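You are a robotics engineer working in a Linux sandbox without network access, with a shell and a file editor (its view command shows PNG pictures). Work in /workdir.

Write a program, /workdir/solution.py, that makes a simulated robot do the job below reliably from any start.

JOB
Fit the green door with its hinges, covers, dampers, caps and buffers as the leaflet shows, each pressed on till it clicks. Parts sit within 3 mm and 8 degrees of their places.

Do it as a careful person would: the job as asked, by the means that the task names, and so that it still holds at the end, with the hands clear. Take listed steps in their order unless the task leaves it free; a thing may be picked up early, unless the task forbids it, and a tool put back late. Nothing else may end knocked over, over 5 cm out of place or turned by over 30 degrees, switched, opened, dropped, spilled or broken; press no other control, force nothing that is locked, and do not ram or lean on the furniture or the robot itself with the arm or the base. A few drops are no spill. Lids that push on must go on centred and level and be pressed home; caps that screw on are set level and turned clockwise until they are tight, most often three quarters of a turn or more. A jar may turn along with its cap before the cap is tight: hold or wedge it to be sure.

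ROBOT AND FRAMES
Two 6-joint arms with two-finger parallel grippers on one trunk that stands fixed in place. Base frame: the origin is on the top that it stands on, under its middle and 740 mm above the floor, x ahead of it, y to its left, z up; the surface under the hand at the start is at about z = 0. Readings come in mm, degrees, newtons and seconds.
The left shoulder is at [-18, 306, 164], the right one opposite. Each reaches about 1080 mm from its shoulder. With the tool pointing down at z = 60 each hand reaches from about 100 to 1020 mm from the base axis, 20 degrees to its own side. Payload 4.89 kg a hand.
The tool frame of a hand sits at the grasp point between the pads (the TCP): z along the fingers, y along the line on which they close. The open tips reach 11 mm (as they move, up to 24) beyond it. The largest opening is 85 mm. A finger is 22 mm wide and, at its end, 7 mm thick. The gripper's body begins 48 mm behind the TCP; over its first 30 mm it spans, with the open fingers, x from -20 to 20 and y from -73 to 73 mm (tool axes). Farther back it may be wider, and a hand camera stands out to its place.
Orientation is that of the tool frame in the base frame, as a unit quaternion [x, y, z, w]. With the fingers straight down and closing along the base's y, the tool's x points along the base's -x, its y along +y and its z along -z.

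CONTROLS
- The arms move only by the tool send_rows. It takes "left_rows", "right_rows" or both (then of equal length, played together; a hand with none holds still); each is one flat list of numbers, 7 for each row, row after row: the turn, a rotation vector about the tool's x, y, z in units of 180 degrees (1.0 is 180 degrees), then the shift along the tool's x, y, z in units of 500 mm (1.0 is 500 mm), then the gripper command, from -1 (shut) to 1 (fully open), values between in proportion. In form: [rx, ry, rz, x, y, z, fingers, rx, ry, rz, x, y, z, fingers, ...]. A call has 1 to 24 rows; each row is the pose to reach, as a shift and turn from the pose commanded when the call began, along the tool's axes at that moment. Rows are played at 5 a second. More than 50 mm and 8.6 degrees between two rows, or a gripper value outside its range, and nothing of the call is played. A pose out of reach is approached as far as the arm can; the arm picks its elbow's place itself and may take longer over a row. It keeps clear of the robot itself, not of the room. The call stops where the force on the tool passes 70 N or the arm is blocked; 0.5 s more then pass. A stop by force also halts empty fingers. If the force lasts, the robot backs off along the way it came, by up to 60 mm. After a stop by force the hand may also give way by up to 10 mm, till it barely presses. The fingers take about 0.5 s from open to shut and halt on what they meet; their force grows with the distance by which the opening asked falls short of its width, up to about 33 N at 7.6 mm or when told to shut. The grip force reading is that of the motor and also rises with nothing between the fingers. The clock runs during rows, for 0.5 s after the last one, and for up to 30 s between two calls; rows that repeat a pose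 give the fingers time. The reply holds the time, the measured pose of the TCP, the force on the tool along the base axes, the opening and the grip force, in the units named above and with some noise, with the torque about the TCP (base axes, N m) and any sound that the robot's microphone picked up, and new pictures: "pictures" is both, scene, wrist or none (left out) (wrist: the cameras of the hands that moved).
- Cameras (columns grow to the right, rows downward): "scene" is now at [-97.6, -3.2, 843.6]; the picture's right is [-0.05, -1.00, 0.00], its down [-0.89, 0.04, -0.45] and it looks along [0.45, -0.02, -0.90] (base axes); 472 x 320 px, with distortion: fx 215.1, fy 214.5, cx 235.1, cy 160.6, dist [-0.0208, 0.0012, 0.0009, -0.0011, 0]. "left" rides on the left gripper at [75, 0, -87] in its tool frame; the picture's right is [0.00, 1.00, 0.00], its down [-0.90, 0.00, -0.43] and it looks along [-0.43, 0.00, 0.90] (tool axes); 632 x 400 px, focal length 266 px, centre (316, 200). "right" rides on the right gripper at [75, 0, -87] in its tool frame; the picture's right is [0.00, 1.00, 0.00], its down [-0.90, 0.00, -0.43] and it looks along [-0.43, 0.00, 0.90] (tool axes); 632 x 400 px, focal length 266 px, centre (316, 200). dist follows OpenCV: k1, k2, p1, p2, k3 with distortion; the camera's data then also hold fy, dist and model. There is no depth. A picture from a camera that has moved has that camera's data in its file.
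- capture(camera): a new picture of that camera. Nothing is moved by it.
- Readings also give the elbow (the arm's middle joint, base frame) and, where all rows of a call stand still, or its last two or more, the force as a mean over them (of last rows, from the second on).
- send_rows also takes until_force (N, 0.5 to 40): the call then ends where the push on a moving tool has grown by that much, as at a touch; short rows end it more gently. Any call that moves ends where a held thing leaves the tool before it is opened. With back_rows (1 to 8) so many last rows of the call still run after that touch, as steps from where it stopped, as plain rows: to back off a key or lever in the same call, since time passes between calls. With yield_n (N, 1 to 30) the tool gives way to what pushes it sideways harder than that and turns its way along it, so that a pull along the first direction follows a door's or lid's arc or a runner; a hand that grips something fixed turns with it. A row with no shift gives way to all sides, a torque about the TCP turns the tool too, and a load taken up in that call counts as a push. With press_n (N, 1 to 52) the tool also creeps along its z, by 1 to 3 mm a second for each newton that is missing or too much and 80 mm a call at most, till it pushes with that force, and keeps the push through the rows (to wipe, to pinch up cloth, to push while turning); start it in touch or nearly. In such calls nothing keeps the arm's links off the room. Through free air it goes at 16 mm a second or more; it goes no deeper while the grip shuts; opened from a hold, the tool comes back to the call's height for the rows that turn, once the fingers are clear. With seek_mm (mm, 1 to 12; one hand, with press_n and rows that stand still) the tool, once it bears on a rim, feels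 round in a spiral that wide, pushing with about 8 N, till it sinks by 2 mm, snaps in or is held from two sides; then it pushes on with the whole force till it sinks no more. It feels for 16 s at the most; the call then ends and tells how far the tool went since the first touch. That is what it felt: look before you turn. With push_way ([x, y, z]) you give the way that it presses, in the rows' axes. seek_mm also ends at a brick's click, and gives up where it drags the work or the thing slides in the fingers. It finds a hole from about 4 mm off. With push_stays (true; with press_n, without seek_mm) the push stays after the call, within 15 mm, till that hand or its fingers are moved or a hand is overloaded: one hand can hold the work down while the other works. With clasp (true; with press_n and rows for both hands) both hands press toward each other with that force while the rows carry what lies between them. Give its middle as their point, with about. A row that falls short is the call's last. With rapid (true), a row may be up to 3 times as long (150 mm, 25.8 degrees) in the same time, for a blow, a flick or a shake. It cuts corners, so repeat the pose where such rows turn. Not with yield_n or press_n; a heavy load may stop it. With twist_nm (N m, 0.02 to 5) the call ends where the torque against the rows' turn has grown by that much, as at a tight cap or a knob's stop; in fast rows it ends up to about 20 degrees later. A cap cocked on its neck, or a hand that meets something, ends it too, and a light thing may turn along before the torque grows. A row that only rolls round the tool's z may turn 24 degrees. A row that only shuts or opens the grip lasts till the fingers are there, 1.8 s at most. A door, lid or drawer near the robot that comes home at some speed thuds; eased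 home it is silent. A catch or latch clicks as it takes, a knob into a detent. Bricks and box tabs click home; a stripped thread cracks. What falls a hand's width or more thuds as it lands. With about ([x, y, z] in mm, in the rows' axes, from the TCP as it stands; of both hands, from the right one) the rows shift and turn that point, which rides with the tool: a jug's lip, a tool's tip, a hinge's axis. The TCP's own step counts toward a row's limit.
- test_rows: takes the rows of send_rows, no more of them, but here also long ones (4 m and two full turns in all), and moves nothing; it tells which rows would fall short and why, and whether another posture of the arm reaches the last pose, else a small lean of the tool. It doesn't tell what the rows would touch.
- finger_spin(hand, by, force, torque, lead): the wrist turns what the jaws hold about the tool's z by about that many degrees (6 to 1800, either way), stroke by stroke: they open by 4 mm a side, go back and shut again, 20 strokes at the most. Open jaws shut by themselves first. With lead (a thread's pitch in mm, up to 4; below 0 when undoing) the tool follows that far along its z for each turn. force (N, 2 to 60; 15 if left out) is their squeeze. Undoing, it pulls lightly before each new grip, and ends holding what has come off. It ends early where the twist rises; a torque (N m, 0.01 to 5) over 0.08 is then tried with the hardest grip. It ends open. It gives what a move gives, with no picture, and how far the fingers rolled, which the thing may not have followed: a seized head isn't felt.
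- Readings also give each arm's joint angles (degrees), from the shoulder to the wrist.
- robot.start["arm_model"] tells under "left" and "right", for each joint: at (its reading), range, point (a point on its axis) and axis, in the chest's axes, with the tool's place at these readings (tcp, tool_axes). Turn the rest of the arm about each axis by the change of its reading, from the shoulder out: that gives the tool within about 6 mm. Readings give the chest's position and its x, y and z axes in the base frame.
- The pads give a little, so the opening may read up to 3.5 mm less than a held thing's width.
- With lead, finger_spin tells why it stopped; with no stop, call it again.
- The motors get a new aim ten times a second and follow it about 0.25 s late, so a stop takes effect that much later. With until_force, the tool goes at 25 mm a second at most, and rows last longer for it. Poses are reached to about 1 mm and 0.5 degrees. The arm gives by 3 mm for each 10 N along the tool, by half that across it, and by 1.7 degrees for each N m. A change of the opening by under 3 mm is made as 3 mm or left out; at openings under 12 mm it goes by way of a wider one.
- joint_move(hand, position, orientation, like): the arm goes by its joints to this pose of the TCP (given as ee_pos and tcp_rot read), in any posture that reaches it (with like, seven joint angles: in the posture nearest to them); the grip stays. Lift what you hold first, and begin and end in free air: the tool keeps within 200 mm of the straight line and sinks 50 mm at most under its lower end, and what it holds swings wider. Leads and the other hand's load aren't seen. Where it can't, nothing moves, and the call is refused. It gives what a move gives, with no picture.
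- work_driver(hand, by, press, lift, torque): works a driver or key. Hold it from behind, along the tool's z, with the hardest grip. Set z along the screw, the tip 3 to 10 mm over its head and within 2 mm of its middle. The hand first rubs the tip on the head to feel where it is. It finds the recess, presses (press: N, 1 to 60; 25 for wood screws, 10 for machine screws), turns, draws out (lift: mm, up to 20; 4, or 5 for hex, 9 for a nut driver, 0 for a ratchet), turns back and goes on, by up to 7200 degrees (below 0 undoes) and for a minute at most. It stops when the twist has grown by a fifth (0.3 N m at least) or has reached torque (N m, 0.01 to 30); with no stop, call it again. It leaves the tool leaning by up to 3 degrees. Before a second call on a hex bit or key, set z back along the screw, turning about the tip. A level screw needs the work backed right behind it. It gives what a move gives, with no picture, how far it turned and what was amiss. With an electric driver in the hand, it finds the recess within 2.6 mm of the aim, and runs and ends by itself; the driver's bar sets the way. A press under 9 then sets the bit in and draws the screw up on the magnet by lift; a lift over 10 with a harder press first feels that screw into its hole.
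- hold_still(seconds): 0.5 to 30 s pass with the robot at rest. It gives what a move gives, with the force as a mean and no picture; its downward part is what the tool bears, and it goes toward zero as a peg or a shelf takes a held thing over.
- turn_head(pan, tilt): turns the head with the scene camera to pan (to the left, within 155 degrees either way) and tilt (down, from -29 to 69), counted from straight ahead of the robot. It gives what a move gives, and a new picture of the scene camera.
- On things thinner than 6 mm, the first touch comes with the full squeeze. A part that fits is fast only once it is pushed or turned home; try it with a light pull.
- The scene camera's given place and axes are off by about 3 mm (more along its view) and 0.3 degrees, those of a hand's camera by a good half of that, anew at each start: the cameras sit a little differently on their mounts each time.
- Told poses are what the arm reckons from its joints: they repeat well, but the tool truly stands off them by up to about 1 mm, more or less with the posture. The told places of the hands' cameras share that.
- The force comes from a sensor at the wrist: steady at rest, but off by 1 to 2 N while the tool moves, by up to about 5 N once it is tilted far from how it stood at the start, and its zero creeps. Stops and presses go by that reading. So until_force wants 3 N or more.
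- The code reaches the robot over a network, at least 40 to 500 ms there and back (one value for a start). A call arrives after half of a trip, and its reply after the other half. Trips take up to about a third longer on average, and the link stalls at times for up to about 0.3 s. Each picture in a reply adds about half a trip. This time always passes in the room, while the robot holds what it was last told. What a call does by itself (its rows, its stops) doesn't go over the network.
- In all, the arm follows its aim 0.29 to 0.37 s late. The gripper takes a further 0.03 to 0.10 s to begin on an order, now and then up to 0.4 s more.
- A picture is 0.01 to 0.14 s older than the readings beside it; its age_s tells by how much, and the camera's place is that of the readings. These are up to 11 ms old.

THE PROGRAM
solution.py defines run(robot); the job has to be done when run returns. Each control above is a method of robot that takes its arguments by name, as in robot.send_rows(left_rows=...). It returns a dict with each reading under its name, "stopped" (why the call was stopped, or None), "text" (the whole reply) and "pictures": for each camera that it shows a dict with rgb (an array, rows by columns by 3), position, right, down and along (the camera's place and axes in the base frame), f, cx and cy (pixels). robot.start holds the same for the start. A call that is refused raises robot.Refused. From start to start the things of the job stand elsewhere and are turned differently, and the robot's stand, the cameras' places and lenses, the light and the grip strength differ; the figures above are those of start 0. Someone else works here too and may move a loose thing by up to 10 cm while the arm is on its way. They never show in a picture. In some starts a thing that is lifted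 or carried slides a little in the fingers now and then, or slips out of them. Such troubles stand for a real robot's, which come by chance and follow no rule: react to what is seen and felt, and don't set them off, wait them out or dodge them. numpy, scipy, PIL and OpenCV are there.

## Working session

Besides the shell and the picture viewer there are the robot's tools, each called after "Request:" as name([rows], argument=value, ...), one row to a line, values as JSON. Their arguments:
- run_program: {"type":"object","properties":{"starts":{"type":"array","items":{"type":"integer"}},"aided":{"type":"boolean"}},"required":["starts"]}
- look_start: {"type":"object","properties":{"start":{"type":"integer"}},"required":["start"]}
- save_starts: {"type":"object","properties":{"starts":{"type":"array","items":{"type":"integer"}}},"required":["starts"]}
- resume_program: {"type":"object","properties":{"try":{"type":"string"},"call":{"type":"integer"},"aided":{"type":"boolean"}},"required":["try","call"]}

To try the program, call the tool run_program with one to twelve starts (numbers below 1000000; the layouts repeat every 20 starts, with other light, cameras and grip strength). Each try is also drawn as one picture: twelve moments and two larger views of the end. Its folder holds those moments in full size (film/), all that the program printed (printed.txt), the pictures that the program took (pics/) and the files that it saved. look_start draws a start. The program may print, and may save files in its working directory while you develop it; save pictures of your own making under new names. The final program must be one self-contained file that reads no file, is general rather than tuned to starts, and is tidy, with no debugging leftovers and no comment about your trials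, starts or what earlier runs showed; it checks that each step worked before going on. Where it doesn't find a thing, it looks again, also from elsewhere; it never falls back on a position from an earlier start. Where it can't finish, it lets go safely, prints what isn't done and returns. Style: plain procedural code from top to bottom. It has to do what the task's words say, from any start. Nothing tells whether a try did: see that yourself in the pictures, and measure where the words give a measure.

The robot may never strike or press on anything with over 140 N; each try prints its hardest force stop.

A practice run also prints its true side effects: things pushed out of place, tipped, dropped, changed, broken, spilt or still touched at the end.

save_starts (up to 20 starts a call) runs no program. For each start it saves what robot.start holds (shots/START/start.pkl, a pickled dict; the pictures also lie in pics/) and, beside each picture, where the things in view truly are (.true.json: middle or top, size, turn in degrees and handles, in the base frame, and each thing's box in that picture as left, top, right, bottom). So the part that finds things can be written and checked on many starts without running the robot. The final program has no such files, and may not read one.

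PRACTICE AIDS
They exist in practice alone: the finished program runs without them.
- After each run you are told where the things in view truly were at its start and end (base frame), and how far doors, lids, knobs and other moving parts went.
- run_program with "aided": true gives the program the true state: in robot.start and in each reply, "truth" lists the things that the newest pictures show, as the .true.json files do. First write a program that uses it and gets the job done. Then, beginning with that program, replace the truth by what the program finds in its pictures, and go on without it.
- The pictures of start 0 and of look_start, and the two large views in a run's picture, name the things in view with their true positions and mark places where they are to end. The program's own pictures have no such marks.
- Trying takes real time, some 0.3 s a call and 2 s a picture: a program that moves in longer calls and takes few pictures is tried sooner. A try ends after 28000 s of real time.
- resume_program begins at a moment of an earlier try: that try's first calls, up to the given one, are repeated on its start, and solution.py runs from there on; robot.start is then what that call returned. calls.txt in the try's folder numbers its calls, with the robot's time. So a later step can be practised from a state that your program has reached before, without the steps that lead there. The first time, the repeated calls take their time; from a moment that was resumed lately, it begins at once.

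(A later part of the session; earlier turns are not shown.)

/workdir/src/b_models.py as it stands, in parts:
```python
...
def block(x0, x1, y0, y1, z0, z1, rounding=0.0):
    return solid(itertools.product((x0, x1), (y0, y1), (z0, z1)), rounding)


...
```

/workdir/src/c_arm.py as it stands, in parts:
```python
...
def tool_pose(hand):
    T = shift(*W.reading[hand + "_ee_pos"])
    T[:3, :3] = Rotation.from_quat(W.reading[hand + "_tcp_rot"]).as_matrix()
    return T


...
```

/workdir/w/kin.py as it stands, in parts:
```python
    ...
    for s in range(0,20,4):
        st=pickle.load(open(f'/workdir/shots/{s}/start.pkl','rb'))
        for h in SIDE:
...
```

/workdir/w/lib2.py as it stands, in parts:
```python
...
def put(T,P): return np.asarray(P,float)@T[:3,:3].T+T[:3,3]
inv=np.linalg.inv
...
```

```bash
cd /workdir; cat w/fit0.py; cat w/t1.py; cat w/mont.py; cat w/sum.py
```

```text
import cv2
from scipy.spatial import ConvexHull
def frame(R=np.eye(3),p=(0,0,0)):
    T=np.eye(4); T[:3,:3]=R; T[:3,3]=p; return T
def put(T,P): return np.asarray(P,float)@T[:3,:3].T+T[:3,3]
inv=np.linalg.inv
def solid(points):
    P=np.array(points,float); hull=ConvexHull(P)
    planes=np.unique(np.round(hull.equations,5)+0.0,axis=0)
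    return {'corners':P,'planes':planes,'hull':hull}
def box(x0,x1,y0,y1,z0,z1): return solid([(x,y,z) for x in (x0,x1) for y in (y0,y1) for z in (z0,z1)])
def ring(r,n=20): 
    a=np.arange(n)*2*np.pi/n; return np.c_[r*np.cos(a),r*np.sin(a)]
def peg(x,y,z0,z1,r0,r1,n=20): return solid([(x+a,y+b,z) for z,r in ((z0,r0),(z1,r1)) for a,b in ring(r,n)])
def inside(solids,P,margin=0):
    hit=np.zeros(len(P),bool)
    for s in solids: hit|=(P@s['planes'][:,:3].T+s['planes'][:,3]).max(1)<margin
    return hit
def hidden(solids,P,eye):
    hit=np.zeros(len(P),bool)
    for s in solids:
        a=P@s['planes'][:,:3].T+s['planes'][:,3]; b=s['planes'][:,:3]@eye+s['planes'][:,3]
        t=a/(a-b+1e-12)
        enter=np.where(a>b,t,0).max(1).clip(0); leave=np.where(a<=b,t,1).min(1).clip(None,1)
        hit|=enter<leave
    return hit
def unit(v): return v/np.linalg.norm(v,axis=-1,keepdims=True)
def model(solids,marks=(),step=1.5):
    rows=[]
    for s in solids:
        hull=s['hull']
        for i,tri in enumerate(hull.simplices):
            for k,j in enumerate(hull.neighbors[i]):
                n1,n2=hull.equations[i,:3],hull.equations[j,:3]
                if j<i or n1@n2>0.9999: continue
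                a,b=s['corners'][np.delete(tri,k)]; n=max(1,round(np.linalg.norm(b-a)/step))
                P=a+np.outer((np.arange(n)+0.5)/n,b-a)
                keep=~inside(solids,P+0.2*unit(n1-n2*(n1@n2))-0.02*n2)&~inside(solids,P+0.2*unit(n2-n1*(n1@n2))-0.02*n1)
                rows+=[np.r_[p,unit(b-a),n1,n2,0 if n1@n2<0.8 else 1] for p in P[keep]]
    for outline,normal in marks:
        for a,b in zip(outline,np.roll(outline,-1,0)):
            n=max(1,round(np.linalg.norm(b-a)/step))
            rows+=[np.r_[a+(b-a)*(k+0.5)/n,unit(b-a),normal,normal,2] for k in range(n)]
    E=np.array(rows)
    return {'solids':solids,'at':E[:,:3],'along':E[:,3:6],'n1':E[:,6:9],'n2':E[:,9:12],'type':E[:,12]}
UPZ=np.array([0,0,1.])
def dot(x,y,z,r): return (np.c_[ring(r,12)+[x,y],np.full(12,z)],UPZ)
KN=[(4.5,1),(4.5,7),(7,12.5),(11,17),(17,19.5),(17,1)]
MODELS={
'hinge':model([box(-18,1,-31,31,0,2),box(17,83,-8,8,8,22),peg(0,0,-11,0,17.2,17.2,24),peg(-6,24,-9,0,3.8,3.8,12),peg(-6,-24,-9,0,3.8,3.8,12),
   solid([(x,y,z) for x,z in KN for y in (-7.2,7.2)]),solid([(x,y,z) for x,z in ((17,1),(26,1),(29.5,8),(17,8)) for y in (-7.2,7.2)])],
   [dot(-6,24,2,2.85),dot(-6,-24,2,2.85),dot(60,0,22,3.95),dot(74,0,22,2.9),(np.array([(25,-4,22),(43,-4,22),(43,4,22),(25,4,22.)]),UPZ)]),
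'cover':model([box(-11.5,11.5,-34.5,34.5,-2,4),box(-11.5,11.5,-34.5,-31.5,-4,-2),box(-11.5,11.5,31.5,34.5,-4,-2)]),
'damper':model([box(-14,14,-11.5,11.5,-1.5,10.5),box(-14,14,-11.5,-8.5,-10.5,-1.5),box(-14,14,8.5,11.5,-10.5,-1.5),solid([(x,a,4.5+b) for x in (-25,-14) for a,b in ring(3.5,16)])]),
'cap':model([box(-15,15,-11,11,3,6),box(-15,15,-11,-8.3,-6,3),box(-15,15,8.3,11,-6,3)]),
'buffer':model([peg(0,0,0,9,7,6.5),peg(0,0,-9,0,3.8,3.8)]),
}
def pixels(view,P):
    X=(P-view['eye'])@view['axes']
    return X[...,:2]/X[...,2:]*view['f']+view['centre'],X
def edges(m,T,view):
    eye=put(inv(T),view['eye']); ray=eye-m['at']
    f1,f2=(ray*m['n1']).sum(1)>0,(ray*m['n2']).sum(1)>0
    k=np.flatnonzero(np.where(m['type']==1,f1!=f2,f1|f2))
    k=k[~hidden(m['solids'],m['at'][k]+0.05*(m['n1'][k]+m['n2'][k]),eye)]
    P=put(T,m['at'][k])
    uv,X=pixels(view,P)
    t=unit(pixels(view,P+0.1*m['along'][k]@T[:3,:3].T)[0]-uv)
    n=np.c_[t[:,1],-t[:,0]]
    out=pixels(view,P+0.1*(m['n1'][k]+m['n2'][k])@T[:3,:3].T)[0]-uv
    n*=np.where(m['type'][k]==2,-1,np.sign((out*n).sum(1)))[:,None]
    return k,P,uv,X,n,(f1!=f2)[k]
def sample(img,uv):
    u=uv.astype(np.float32); s=u.shape[:-1]; u=u.reshape(s[0],-1,2)
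    return cv2.remap(img,u,None,cv2.INTER_LINEAR,borderMode=cv2.BORDER_REPLICATE).reshape(*s,-1)
def mkview(d,c=np.zeros(7)):
    R=np.array([d['right'],d['down'],d['along']]).T
    u,_,v=np.linalg.svd(R); R=u@v
    img=cv2.GaussianBlur(d['rgb'].astype(np.float32),(0,0),0.6)
    return {'eye':np.array(d['position'])+R@c[:3],'axes':R@Rot.from_rotvec(c[3:6],degrees=True).as_matrix(),'f':d['f']*(1+c[6]/100),'centre':np.array([d['cx'],d['cy']])-0.5,'img':img,'rgb':d['rgb']}
def measure(m,T,view,reach):
    k,P,uv,X,n,sil=edges(m,T,view)
    s=np.arange(-reach-1.5,reach+1.6,0.5)
    t=np.c_[-n[:,1],n[:,0]]
    line=uv[:,None]+s[:,None]*n[:,None]
    prof=sum(sample(view['img'],line+a*t[:,None]) for a in (-1,0,1))/3
    g=(prof[:,2:]-prof[:,:-2]); lev=(prof[:,2:]+prof[:,:-2]).mean(2)/2; s=s[1:-1]
    gm=g.mean(2)
    st=np.sqrt(gm**2+3*((g-gm[...,None])**2).sum(2))
    st=np.where(m['type'][k,None]==2,np.maximum(gm,0),st)
    peak=(st[:,1:-1]>=st[:,:-2])&(st[:,1:-1]>st[:,2:])
    rel=st/(lev+20)
    val=peak*np.minimum(rel[:,1:-1],0.25)*np.exp(-0.5*(s[1:-1]/(0.6*reach))**2)
    j=val.argmax(1)+1; i=np.arange(len(j))
    a,b,c=st[i,j-1],st[i,j],st[i,j+1]
    off=s[j]+0.5*np.clip(0.5*(a-c)/(a-2*b+c-1e-6),-0.5,0.5)
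    w=np.clip((rel[i,j]-0.015)/0.08,0,1)*(val.max(1)>0)
    gx=np.c_[n,-(n*X[:,:2]).sum(1)/X[:,2]]*(view['f']/X[:,2:])@view['axes'].T
    return k,P,gx,off,w,sil
def refine(m,T,views,reaches=(6,5,4,3,3,2,2,1.5,1.5),detail=False):
    mid=m['at'].mean(0)
    for reach in reaches:
        M=[measure(m,T,v,reach) for v in views]
        k,P,gx,off,w,sil=(np.concatenate(a) for a in zip(*M))
        c=put(T,mid); J=np.c_[gx,np.cross(P-c,gx)/20]; x=np.zeros(6)
        for _ in range(4):
            ww=w*np.where(sil|(m['type'][k]==2),1,0.5)/(1+((off-J@x)/(0.25*reach))**2)
            x=np.linalg.solve((J.T*ww)@J+0.3*np.eye(6),J.T@(ww*off))
        T=frame(p=c+x[:3])@frame(Rot.from_rotvec(x[3:]/20).as_matrix())@frame(p=-c)@T
    r=off-J@x
    score=np.mean(w*np.exp(-0.5*(r/0.6)**2))
    return (T,score,k,r,w,gx) if detail else (T,score)
def draw(m,T,view,size=300,r=None):
    k,P,uv,X,n,sil=edges(m,T,view)
    c=(uv.min(0)+uv.max(0))/2; r=r or (uv.max(0)-uv.min(0)).max()/2+10; sc=size/(2*r)
    A=np.array([[sc,0,size/2-c[0]*sc],[0,sc,size/2-c[1]*sc]])
    im=cv2.warpAffine(view['rgb'],A,(size,size),flags=cv2.INTER_CUBIC)
    im=(255*(im/255.)**0.7).astype(np.uint8)
    for p in uv@A[:,:2].T+A[:,2]: cv2.circle(im,(int(round(p[0])),int(round(p[1]))),1,(255,0,255),-1)
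    return im
import sys,pickle,time
exec(''.join(open(f'/workdir/src/{f}.py').read() for f in ('a_geom','b_models','c_arm')))
import k
for h in HANDS:
    q=np.array([20,10,100,110,90,0])+np.random.randn(6)*15
    T=link_frames(h,q)[-1]; p,R=k.fk(h,q); print(np.abs(T[:3,3]-p).max(),np.abs(T[:3,:3]-R).max(),np.abs(solve_arm(h,T)-q).max())
print(CAMERA.round(3),[round(tip_reach(w),1) for w in (0,23,50,85)])
from mont import *
s=pickle.load(open('/workdir/runs/007_start5/shots.pkl','rb'))+pickle.load(open('/workdir/runs/006_start5/shots.pkl','rb'))
ims=[]
for d in (s[0],s[6],s[-1],s[24],s[26],s[28]):
    C=np.eye(4); C[:3,:3]=np.array([d['right'],d['down'],d['along']]).T; C[:3,3]=d['position']
    im=(255*(d['rgb']/255.)**0.5).astype(np.uint8)
    def pr(P):
        Q=put(inv(C),P); Q[:,2]=Q[:,2].clip(3); return (Q[:,:2]/Q[:,2:]*266.5+[315.5,199.5]),Q[:,2]
    B=(C@inv(CAMERA)@gripper_boxes(d['opening']))[:11]
    if d['name'].startswith('grip'):
        w={'grip85':85,'grip23':23,'gripside':23}[d['name']]
        T=shift(330,-20,70)@turn(Z,0 if 'side' in d['name'] else 90)@DOWN; B=T@gripper_boxes(w)
        mm,rr=arm_balls('left',solve_arm('left',T),hand_balls(w)); uv,z=pr(mm)
        for u,zz,r in zip(uv,z,rr): cv2.circle(im,tuple(np.round(u).astype(int)),int(r*266/zz),(255,255,0),1)
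        B=np.concatenate([B,HEAD_POST[:3],[shift(365,90,0)@turn(Z,-90)@LEAFLET]])
    for b in corners(B):
        cv2.polylines(im,[cv2.convexHull(np.round(pr(b)[0]).astype(np.int32))],True,(255,0,0),1)
    ims.append(im)
mont(ims,3,'/workdir/w/a.png')
import sys,pickle,numpy as np
from PIL import Image
def mont(ims,cols,out,scale=1):
    ims=[Image.fromarray(i) if isinstance(i,np.ndarray) else i for i in ims]
    if scale!=1: ims=[i.resize((int(i.width*scale),int(i.height*scale)),Image.LANCZOS) for i in ims]
    w=max(i.width for i in ims);h=max(i.height for i in ims)
    W=Image.new('RGB',(cols*w,-(-len(ims)//cols)*h))
    for k,i in enumerate(ims): W.paste(i,((k%cols)*w,(k//cols)*h))
    W.save(out)
import json,glob,pickle,numpy as np
from PIL import Image
for s in range(20):
    t=json.load(open(f'shots/{s}/pics/000_scene.true.json'))['things']
    st=pickle.load(open(f'shots/{s}/start.pkl','rb'))
    print('---',s,st['left_ee_pos'],st['right_ee_pos'],st['head pan, tilt'],st['chest position'])
    for o in t:
        print('  ',o['name'],o['centre'],o['size'],o['yaw'],o['tilt'],o['foot_top_z'],{k:v for k,v in o.items() if k not in('name','centre','size','yaw','tilt','foot_top_z','box')} or '')
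```

```bash
cd /workdir; sed -i 's/return solid(itertools.product((x0, x1), (y0, y1), (z0, z1)), rounding)/return solid(list(itertools.product((x0, x1), (y0, y1), (z0, z1))), rounding)/' src/b_models.py; cd w; python3 t1.py; cd ..; python3 w/sum.py | head -60; cat solution.py | head -120
```

```text
0.0 0.0 1.532107773982716e-14
1.1368683772161603e-13 0.0 2.842170943040401e-14
[[  0.     -0.903  -0.431  75.   ]
 [  1.      0.      0.      0.   ]
 [  0.     -0.431   0.903 -86.7  ]
 [  0.      0.      0.      1.   ]] [24.2, 24.1, 21.0, 10.7]
--- 0 [474.1, -23.6, 262.1] [280.5, -760.4, 308.1] [-2.9, 63.5] [0.2, 0.2, 164.0]
   green cupboard door [329.0, -35.0, 25.0] [360.0, 190.0, 19.0] 91.0 0 [15.0, 34.0] 
   cup hinge [187.0, 265.0, 17.0] [62.0, 101.0, 36.0] 67.0 22 [-22.0, 56.0] 
   cup hinge [489.0, -292.0, 26.0] [62.0, 101.0, 36.0] 91.0 3 [6.0, 47.0] 
   cup cover [273.0, 358.0, 13.0] [69.0, 23.0, 8.0] -137.0 0 [9.0, 17.0] 
   cup cover [315.0, -402.0, 12.0] [69.0, 23.0, 8.0] 145.0 6 [5.0, 19.0] 
   hinge damper [375.0, 283.0, 20.0] [23.0, 39.0, 21.0] -178.0 0 [9.0, 30.0] 
   hinge damper [188.0, -291.0, 12.0] [23.0, 39.0, 21.0] -28.0 90 [0.0, 23.0] 
   arm cap [475.0, 324.0, 15.0] [22.0, 30.0, 12.0] -91.0 0 [9.0, 21.0] 
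   arm cap [228.0, -370.0, 15.0] [22.0, 30.0, 12.0] 169.0 0 [9.0, 21.0] 
   door buffer [478.0, -394.0, 16.0] [14.0, 14.0, 18.0] 90.0 93 [8.0, 24.0] 
   leaflet [625.0, -10.0, 133.0] [420.0, 193.0, 265.0] -90.0 0 [0.0, 265.0] 
   hinge parts board [365.0, -10.0, 13.0] [800.0, 300.0, 25.0] -90.0 0 [0.0, 25.0] 
   new rubber mount [293.0, -695.0, 28.0] [16.0, 16.0, 36.0] -90.0 0 [10.0, 46.0] 
   new rubber mount [248.0, -695.0, 28.0] [16.0, 16.0, 36.0] -90.0 0 [10.0, 46.0] 
   new rubber mount [203.0, -695.0, 28.0] [16.0, 16.0, 36.0] -90.0 0 [10.0, 46.0] 
   cracked rubber mount [293.0, -655.0, 28.0] [16.0, 16.0, 36.0] -90.0 0 [10.0, 46.0] 
--- 1 [474.1, -20.5, 267.8] [384.0, -579.0, 358.6] [6.6, 65.4] [0.1, -0.1, 163.8]
   green cupboard door [256.0, 58.0, 25.0] [360.0, 190.0, 19.0] -53.0 0 [15.0, 34.0] 
   cup hinge [428.0, 342.0, 26.0] [62.0, 101.0, 36.0] 25.0 3 [6.0, 47.0] 
   cup hinge [421.0, -220.0, 26.0] [62.0, 101.0, 36.0] 87.0 4 [4.0, 47.0] 
   cup cover [262.0, 431.0, 12.0] [69.0, 23.0, 8.0] 46.0 4 [5.0, 19.0] 
   cup cover [161.0, -274.0, 11.0] [69.0, 23.0, 8.0] 60.0 13 [0.0, 22.0] 
   hinge damper [443.0, 438.0, 20.0] [23.0, 39.0, 21.0] 134.0 0 [9.0, 30.0] 
   hinge damper [198.0, -180.0, 20.0] [23.0, 39.0, 21.0] 13.0 0 [9.0, 30.0] 
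   arm cap [184.0, 409.0, 15.0] [22.0, 30.0, 12.0] 130.0 0 [9.0, 21.0] 
   arm cap [245.0, -335.0, 15.0] [22.0, 30.0, 12.0] 46.0 0 [9.0, 21.0] 
   leaflet [575.0, 40.0, 133.0] [420.0, 193.0, 265.0] -90.0 0 [0.0, 265.0] 
   hinge parts board [315.0, 40.0, 13.0] [800.0, 300.0, 25.0] -90.0 0 [0.0, 25.0] 
   cracked rubber mount [243.0, -605.0, 28.0] [16.0, 16.0, 36.0] -90.0 0 [10.0, 46.0] 
   new rubber mount [243.0, -645.0, 28.0] [16.0, 16.0, 36.0] -90.0 0 [10.0, 46.0] 
   pad plate [345.0, -675.0, 5.0] [170.0, 58.0, 10.0] -90.0 0 [0.0, 10.0] 
   leaflet [509.0, -800.0, 133.0] [420.0, 193.0, 265.0] -90.0 0 [0.0, 265.0] 
   spares block [175.0, -625.0, 8.0] [80.0, 176.0, 16.0] -90.0 0 [0.0, 16.0] 
--- 2 [388.4, -7.4, 367.0] [519.8, -546.8, 263.4] [5.1, 61.9] [0.1, 0.0, 163.9]
   green cupboard door [314.0, 52.0, 25.0] [360.0, 190.0, 19.0] 94.0 0 [15.0, 34.0] 
   cup hinge [193.0, 417.0, 16.0] [62.0, 101.0, 36.0] 145.0 33 [-27.0, 60.0] 
   cup hinge [279.0, -210.0, 22.0] [62.0, 101.0, 36.0] 101.0 16 [-10.0, 53.0] 
   cup cover [331.0, 477.0, 12.0] [69.0, 23.0, 8.0] -63.0 3 [6.0, 18.0] 
   cup cover [348.0, -303.0, 12.0] [69.0, 23.0, 8.0] -59.0 4 [5.0, 18.0] 
   hinge damper [484.0, 473.0, 20.0] [23.0, 39.0, 21.0] -117.0 0 [9.0, 30.0] 
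   hinge damper [504.0, -246.0, 20.0] [23.0, 39.0, 21.0] 125.0 0 [9.0, 30.0] 
   arm cap [266.0, 293.0, 15.0] [22.0, 30.0, 12.0] -90.0 0 [9.0, 21.0] 
   arm cap [473.0, -316.0, 13.0] [22.0, 30.0, 12.0] -24.0 23 [0.0, 26.0] 
   door buffer [382.0, 432.0, 16.0] [14.0, 14.0, 18.0] -165.0 93 [8.0, 24.0] 
   door buffer [504.0, -79.0, 16.0] [14.0, 14.0, 18.0] 114.0 93 [8.0, 24.0] 
   leaflet [559.0, -750.0, 133.0] [420.0, 193.0, 265.0] -90.0 0 [0.0, 265.0] 
   pad plate [395.0, -625.0, 5.0] [170.0, 58.0, 10.0] -90.0 0 [0.0, 10.0] 
   hinge parts board [365.0, 90.0, 13.0] [800.0, 300.0, 25.0] -90.0 0 [0.0, 25.0] 
   leaflet [625.0, 90.0, 133.0] [420.0, 193.0, 265.0] -90.0 0 [0.0, 265.0] 
   spares block [225.0, -575.0, 8.0] [80.0, 176.0, 16.0] -90.0 0 [0.0, 16.0] 
--- 3 [474.9, -2.0, 292.7] [508.1, -587.7, 314.9] [6.2, 61.0] [-0.2, 0.2, 164.0]
   green cupboard door [330.0, 90.0, 25.0] [360.0, 190.0, 19.0] -90.0 0 [15.0, 34.0] 
   cup hinge [530.0, 430.0, 19.0] [62.0, 101.0, 36.0] -87.0 24 [-18.0, 56.0] 
   cup hinge [350.0, -301.0, 15.0] [62.0, 101.0, 36.0] 18.0 9 [-10.0, 41.0] 
   cup cover [273.0, 478.0, 13.0] [69.0, 23.0, 8.0] 26.0 0 [9.0, 17.0] 
   cup cover [212.0, -149.0, 11.0] [69.0, 23.0, 8.0] 55.0 13 [0.0, 22.0] 
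   hinge damper [317.0, 354.0, 20.0] [23.0, 39.0, 21.0] 89.0 0 [9.0, 30.0] 
   hinge damper [301.0, -179.0, 20.0] [23.0, 39.0, 21.0] -134.0 0 [9.0, 30.0] 
   arm cap [341.0, 443.0, 15.0] [22.0, 30.0, 12.0] 113.0 0 [9.0, 21.0] 
import numpy as np, pickle, math
from scipy.spatial.transform import Rotation as Rot
SIDE={'left':1,'right':-1}
def rx(a): c,s=math.cos(math.radians(a)),math.sin(math.radians(a)); return np.array([[1,0,0],[0,c,-s],[0,s,c]])
def ry(a): c,s=math.cos(math.radians(a)),math.sin(math.radians(a)); return np.array([[c,0,s],[0,1,0],[-s,0,c]])
def rz(a): c,s=math.cos(math.radians(a)),math.sin(math.radians(a)); return np.array([[c,-s,0],[s,c,0],[0,0,1]])
DOWN=np.diag([-1.,1,-1]); MIR=np.diag([1.,-1,1])
BASE=np.array([60.,420,164]); UP,FORE,OFF,WR,TOOL=425.,392.,134.,100.,242.
LIM=np.array([[-170,170],[-95,112],[2,164],[-66,273],[-170,170],[-175,175.]])
def fk(h,q):
    A=rz(-q[0]); B=A@ry(q[1]); C=B@ry(q[2]); D=C@ry(-q[3]); R=D@rx(q[4]-90)@rz(q[5])@DOWN
    p=BASE+B[:,2]*UP+C[:,2]*FORE-A[:,1]*OFF+D[:,0]*WR+R[:,2]*TOOL
    return (p,R) if h=='left' else (MIR@p,MIR@R@MIR)
def ik(h,p,R,flip=1):
    if h=='right': p,R=MIR@p,MIR@R@MIR
    w=p-R[:,2]*TOOL-BASE
    r=math.hypot(w[0],w[1])
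    if r<OFF+5: return None
    q1=-math.degrees(math.atan2(w[1],w[0])+math.asin(OFF/r))
    A=rz(-q1); M=A.T@R@DOWN; w=A.T@w
    t=math.degrees(math.asin(-M[1,2])); pit=math.degrees(math.atan2(M[0,2],M[2,2])); q6=math.degrees(math.atan2(M[1,0],M[1,1]))
    q5=t+90
    v=w-ry(pit)[:,0]*WR
    c=(v[0]**2+v[2]**2-UP**2-FORE**2)/(2*UP*FORE)
    if abs(c)>1: return None
    q3=math.degrees(math.acos(c))
    q2=math.degrees(math.atan2(v[0],v[2])-math.atan2(FORE*math.sin(math.radians(q3)),UP+FORE*c))
    return np.array([q1,q2,q3,q2+q3-pit,q5,q6])
import numpy as np, pickle, math
from scipy.spatial.transform import Rotation as Rot
from PIL import Image

class B: pass
S=B()
CAM_P=np.array([75.,0,-87]); 
CAM_R=np.array([[0,1,0],[-0.9026,0,-0.4304],[-0.4304,0,0.9026]]).T
def init(robot):
    S.robot=robot; S.last=robot.start; S.n=0; S.shots=[]
    S.grip={'left':1.0,'right':1.0}
    for h in S.grip:
        S.grip[h]=min(1,S.last[h+'_opening']/42.5-1)
def pose(h):
    return np.array(S.last[h+'_ee_pos'],float), Rot.from_quat(S.last[h+'_tcp_rot']).as_matrix()
def down(yaw=0,pitch=0,roll=0):
    R0=np.array([[-1,0,0],[0,1,0],[0,0,-1.]])
    return Rot.from_euler('z',yaw,degrees=True).as_matrix()@Rot.from_euler('y',-pitch,degrees=True).as_matrix()@Rot.from_euler('x',roll,degrees=True).as_matrix()@R0
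def move(h,p,R=None,g=None,step=40,astep=7.5,hold=0,**kw):
    if g is not None: S.grip[h]=g
    p=np.array(p,float)
    while True:
        p0,R0=pose(h)
        if R is None: R=R0
        d=R0.T@(p-p0); rv=Rot.from_matrix(R0.T@R).as_rotvec(degrees=True)
        n=max(1,math.ceil(np.linalg.norm(d)/step),math.ceil(np.linalg.norm(rv)/astep))
        m=min(n,24-hold)
        rows=[]
        for i in list(range(1,m+1))+[m]*hold:
            rows+=list(rv*i/n/180)+list(d*i/n/500)+[S.grip[h]]
        S.last=S.robot.send_rows(**{h+'_rows':[float(x) for x in rows]},**kw)
        if S.last['stopped']: print('STOP',S.last['stopped']); break
        if m==n: break
    return S.last
def shot(h,name=''):
    r=S.robot.capture(camera=h)
    pic=r['pictures'][h]
    d=dict(pic); d['name']=name; d['truth']=r.get('truth'); d['hand']=h
    if h!='scene':
        d['tcp']=pose(h); d['opening']=S.last[h+'_opening']
    S.shots.append(d)
    return d
def save():
    pickle.dump(S.shots,open('shots.pkl','wb'))
def cam_at(h,target,dist,R):
    along=R@CAM_R[:,2]
    return np.array(target,float)-along*dist-R@CAM_P
def joints(h): return np.delete(S.last[h+'_joint angles'],2)
def okq(q): return q is not None and np.all(q>LIM[:,0]+3) and np.all(q<LIM[:,1]-3)
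def play(h,poses,g=None,**kw):
    if g is not None: S.grip[h]=g
    i=0
    while i<len(poses):
        p0,R0=pose(h); rows=[]
        for p,R in poses[i:i+24]:
            rv=Rot.from_matrix(R0.T@R).as_rotvec(degrees=True)
            if np.linalg.norm(rv)>160: break
            rows+=list(rv/180)+list(R0.T@(p-p0)/500)+[S.grip[h]]; i+=1
        S.last=S.robot.send_rows(**{h+'_rows':[float(x) for x in rows]},**kw)
        if S.last['stopped']: print('STOP',S.last['stopped']); return
def goto(h,p,R,minz=0,g=None):
    p=np.array(p,float)
    q1=ik(h,p,R)
    if not okq(q1): print('no ik',p,q1); return False
    q0=ik(h,*pose(h))
    n=1
    while True:
        P=[fk(h,q0+(q1-q0)*i/n) for i in range(n+1)]
        if all(np.linalg.norm(a[0]-b[0])<42 and Rot.from_matrix(a[1].T@b[1]).magnitude()<0.13 for a,b in zip(P,P[1:])): break
        n+=1
    play(h,P[1:]+[P[-1]],g)
    return True
def view(h,name,t,dist,yaw,pitch,minz=60):
    R=down(yaw,pitch); p=cam_at(h,t,dist,R)
    while p[2]<minz: dist+=3; p=cam_at(h,t,dist,R)
    q=ik(h,p,R)
    if not okq(q): print('skip',name,yaw,pitch); return
    if abs(q[5]-joints(h)[5])>100 or np.linalg.norm(p-pose(h)[0])>120:
        move(h,pose(h)[0]+[0,0,50]); goto(h,p+[0,0,50],R)
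    goto(h,p,R); shot(h,name)
import cv2
from scipy.spatial import ConvexHull
def frame(R=np.eye(3),p=(0,0,0)):
    T=np.eye(4); T[:3,:3]=R; T[:3,3]=p; return T
def put(T,P): return np.asarray(P,float)@T[:3,:3].T+T[:3,3]
inv=np.linalg.inv
def solid(points):
    P=np.array(points,float); hull=ConvexHull(P)
    planes=np.unique(np.round(hull.equations,5)+0.0,axis=0)
    return {'corners':P,'planes':planes,'hull':hull}
def box(x0,x1,y0,y1,z0,z1): return solid([(x,y,z) for x in (x0,x1) for y in (y0,y1) for z in (z0,z1)])
def ring(r,n=20): Traceback (most recent call last):
  File "/workdir/w/sum.py", line 6, in <module>
    print('---',s,st['left_ee_pos'],st['right_ee_pos'],st['head pan, tilt'],st['chest position'])
    ~~~~~^^^^^^^^^^^^^^^^^^^^^^^^^^^^^^^^^^^^^^^^^^^^^^^^^^^^^^^^^^^^^^^^^^^^^^^^^^^^^^^^^^^^^^^^
BrokenPipeError: [Errno 32] Broken pipe
```

View /workdir/w/a.png

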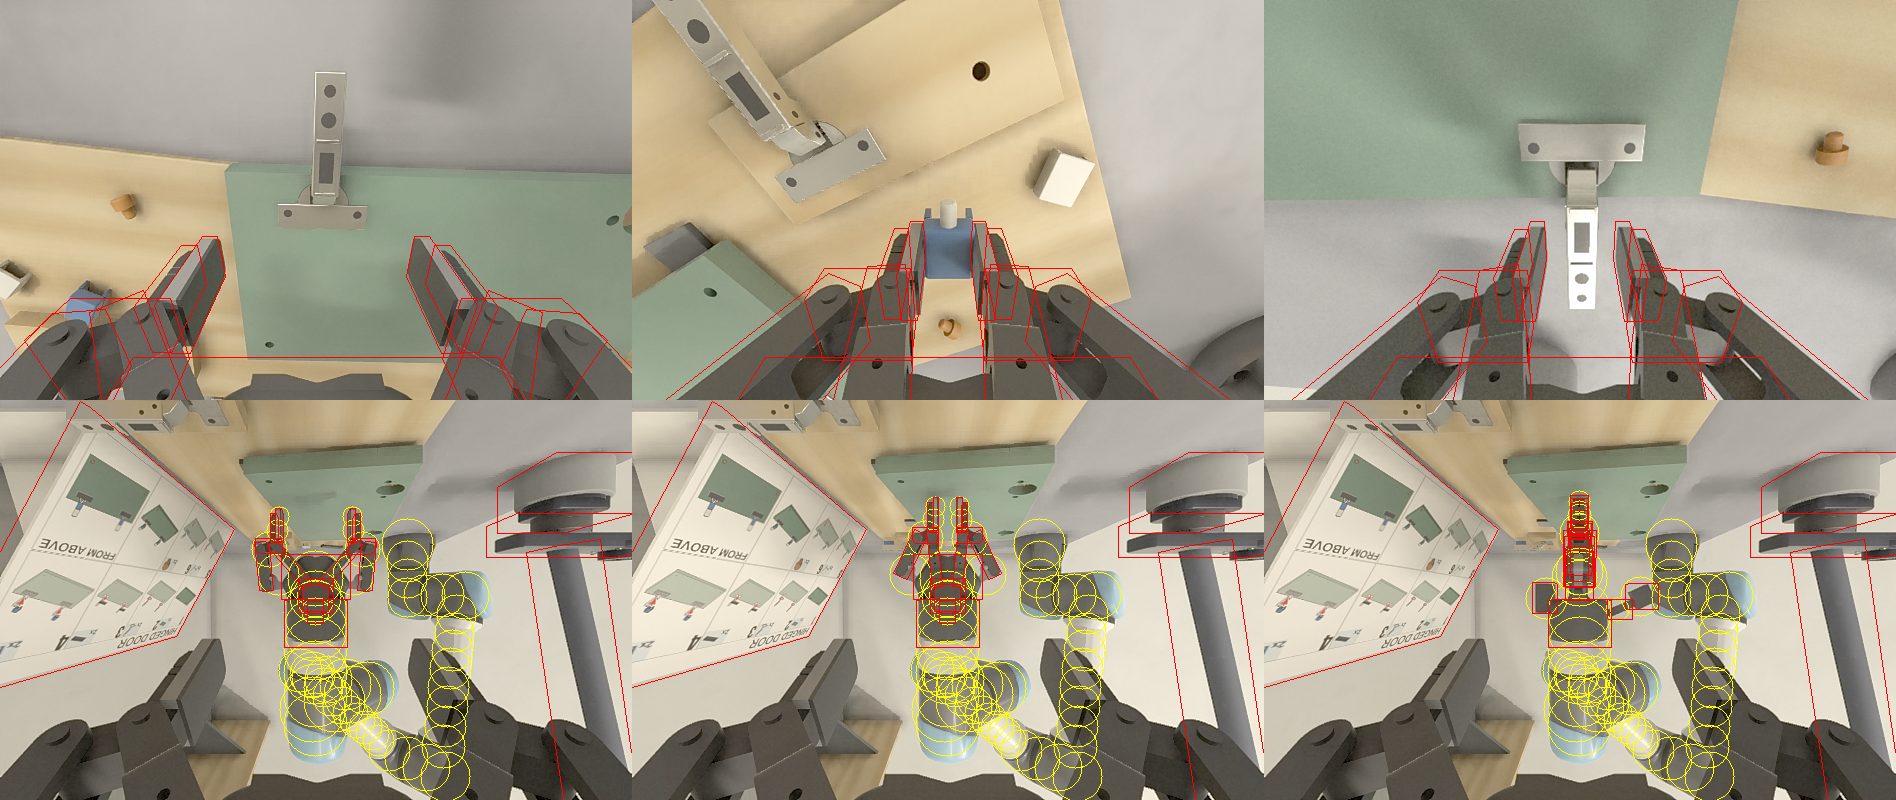

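View /workdir/start0/pics/000_scene.png

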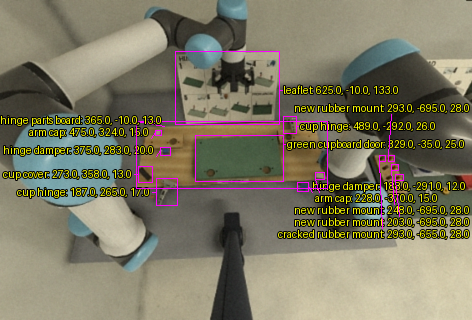

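```bash
cd /workdir/w; cat > t2.py <<'E'
import pickle,json
exec(''.join(open(f'/workdir/src/{f}.py').read() for f in ('a_geom','b_models','c_arm')))
for s in range(20):
    st=pickle.load(open(f'/workdir/shots/{s}/start.pkl','rb')); W.reading=st
    p=st['pictures']; 
    if s==0: print({k:(v if k!='rgb' else v.shape) for k,v in p['scene'].items()},{k:(v if k!='rgb' else v.shape) for k,v in p['left'].items()},[k for k in st])
    d=p['left']; C=np.eye(4); C[:3,:3]=np.array([d['right'],d['down'],d['along']]).T; C[:3,3]=d['position']
    L=inv(tool_pose('left'))@C
    t={o['name']:o for o in json.load(open(f'/workdir/shots/{s}/pics/000_scene.true.json'))['things']}
    sc=p['scene']; C=np.eye(4); C[:3,:3]=np.array([sc['right'],sc['down'],sc['along']]).T; C[:3,3]=sc['position']
    def col(P):
        Q=put(inv(C),P); uv=np.round(Q[:,:2]/Q[:,2:]*sc['f']+[sc['cx'],sc['cy']]).astype(int); return np.median(sc['rgb'][uv[:,1],uv[:,0]],0)
    g=np.random.uniform(-1,1,(200,3))
    door=col(t['green cupboard door']['centre']+g*(60,60,0)); b=np.array(t['hinge parts board']['centre'])
    wood=col(b+g*(130,60,0)+np.sign(g[:,1:2])*(0,280,0)); tab=col(b+g*(30,250,0)+(-215,0,0))
    print(s,L[:3,3].round(1),round(d['f'],1),d['rgb'].shape,sc.get('model'),round(sc['f']),door,wood,tab,np.round(sc['position']))
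E
python3 t2.py
```

```text
{'position': array([-97.6,  -3.2, 843.6]), 'right': array([-0.0501, -0.9987,  0.    ]), 'down': array([-0.8939,  0.0448, -0.446 ]), 'along': array([ 0.4455, -0.0223, -0.895 ]), 'f': 215.1, 'cx': 235.1, 'cy': 160.6, 'fy': 214.5, 'dist': array([-0.0208,  0.0012,  0.0009, -0.0011,  0.    ]), 'model': 'radial', 'age_s': 0.033, 'rgb': (320, 472, 3)} {'position': array([399.7, -23.5, 348.5]), 'right': array([-3.0e-04,  1.0e+00, -1.2e-03]), 'down': array([9.030e-01, 9.000e-04, 4.296e-01]), 'along': array([ 4.296e-01, -9.000e-04, -9.030e-01]), 'f': 266.5, 'cx': 316.0, 'cy': 200.0, 'age_s': 0.028, 'rgb': (400, 632, 3)} ['stopped', 'text', 'time_s', 'left_ee_pos', 'left_tcp_rot', 'left_contact_force', 'left_torque', 'left_opening', 'left_finger_force', 'left_joint angles', 'left_elbow', 'right_ee_pos', 'right_tcp_rot', 'right_contact_force', 'right_torque', 'right_opening', 'right_finger_force', 'right_joint angles', 'right_elbow', 'chest position', 'chest axes', 'head pan, tilt', 'pictures', 'arm_model']
0 [ 74.6   0.1 -86.3] 266.5 (400, 632, 3) radial 215 [74. 93. 68.] [129. 105.  62.] [102. 100.  91.] [-98.  -3. 844.]
1 [ 74.8  -0.7 -86.7] 266.5 (400, 632, 3) radial 213 [74. 95. 71.] [137.5 112.   69. ] [101. 100.  94.] [-100.    7.  842.]
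2 [ 75.3  -0.4 -86.6] 266.5 (400, 632, 3) radial 211 [76. 93. 70.] [139.  108.5  65. ] [103.  99.  92.] [-96.   6. 845.]
3 [ 74.7  -0.3 -86.4] 266.5 (400, 632, 3) radial 226 [78. 97. 71.] [141.5 113.   68. ] [108. 104.  95.] [-95.   7. 846.]
4 [ 74.8  -0.4 -86.5] 266.5 (400, 632, 3) radial 205 [74. 95. 75.] [144. 118.  76.] [ 99. 101.  97.] [-98.  13. 845.]Traceback (most recent call last):
  File "/workdir/w/t2.py", line 14, in <module>
    door=col(t['green cupboard door']['centre']+g*(60,60,0)); b=np.array(t['hinge parts board']['centre'])
                                                                         ~^^^^^^^^^^^^^^^^^^^^^
KeyError: 'hinge parts board'
```

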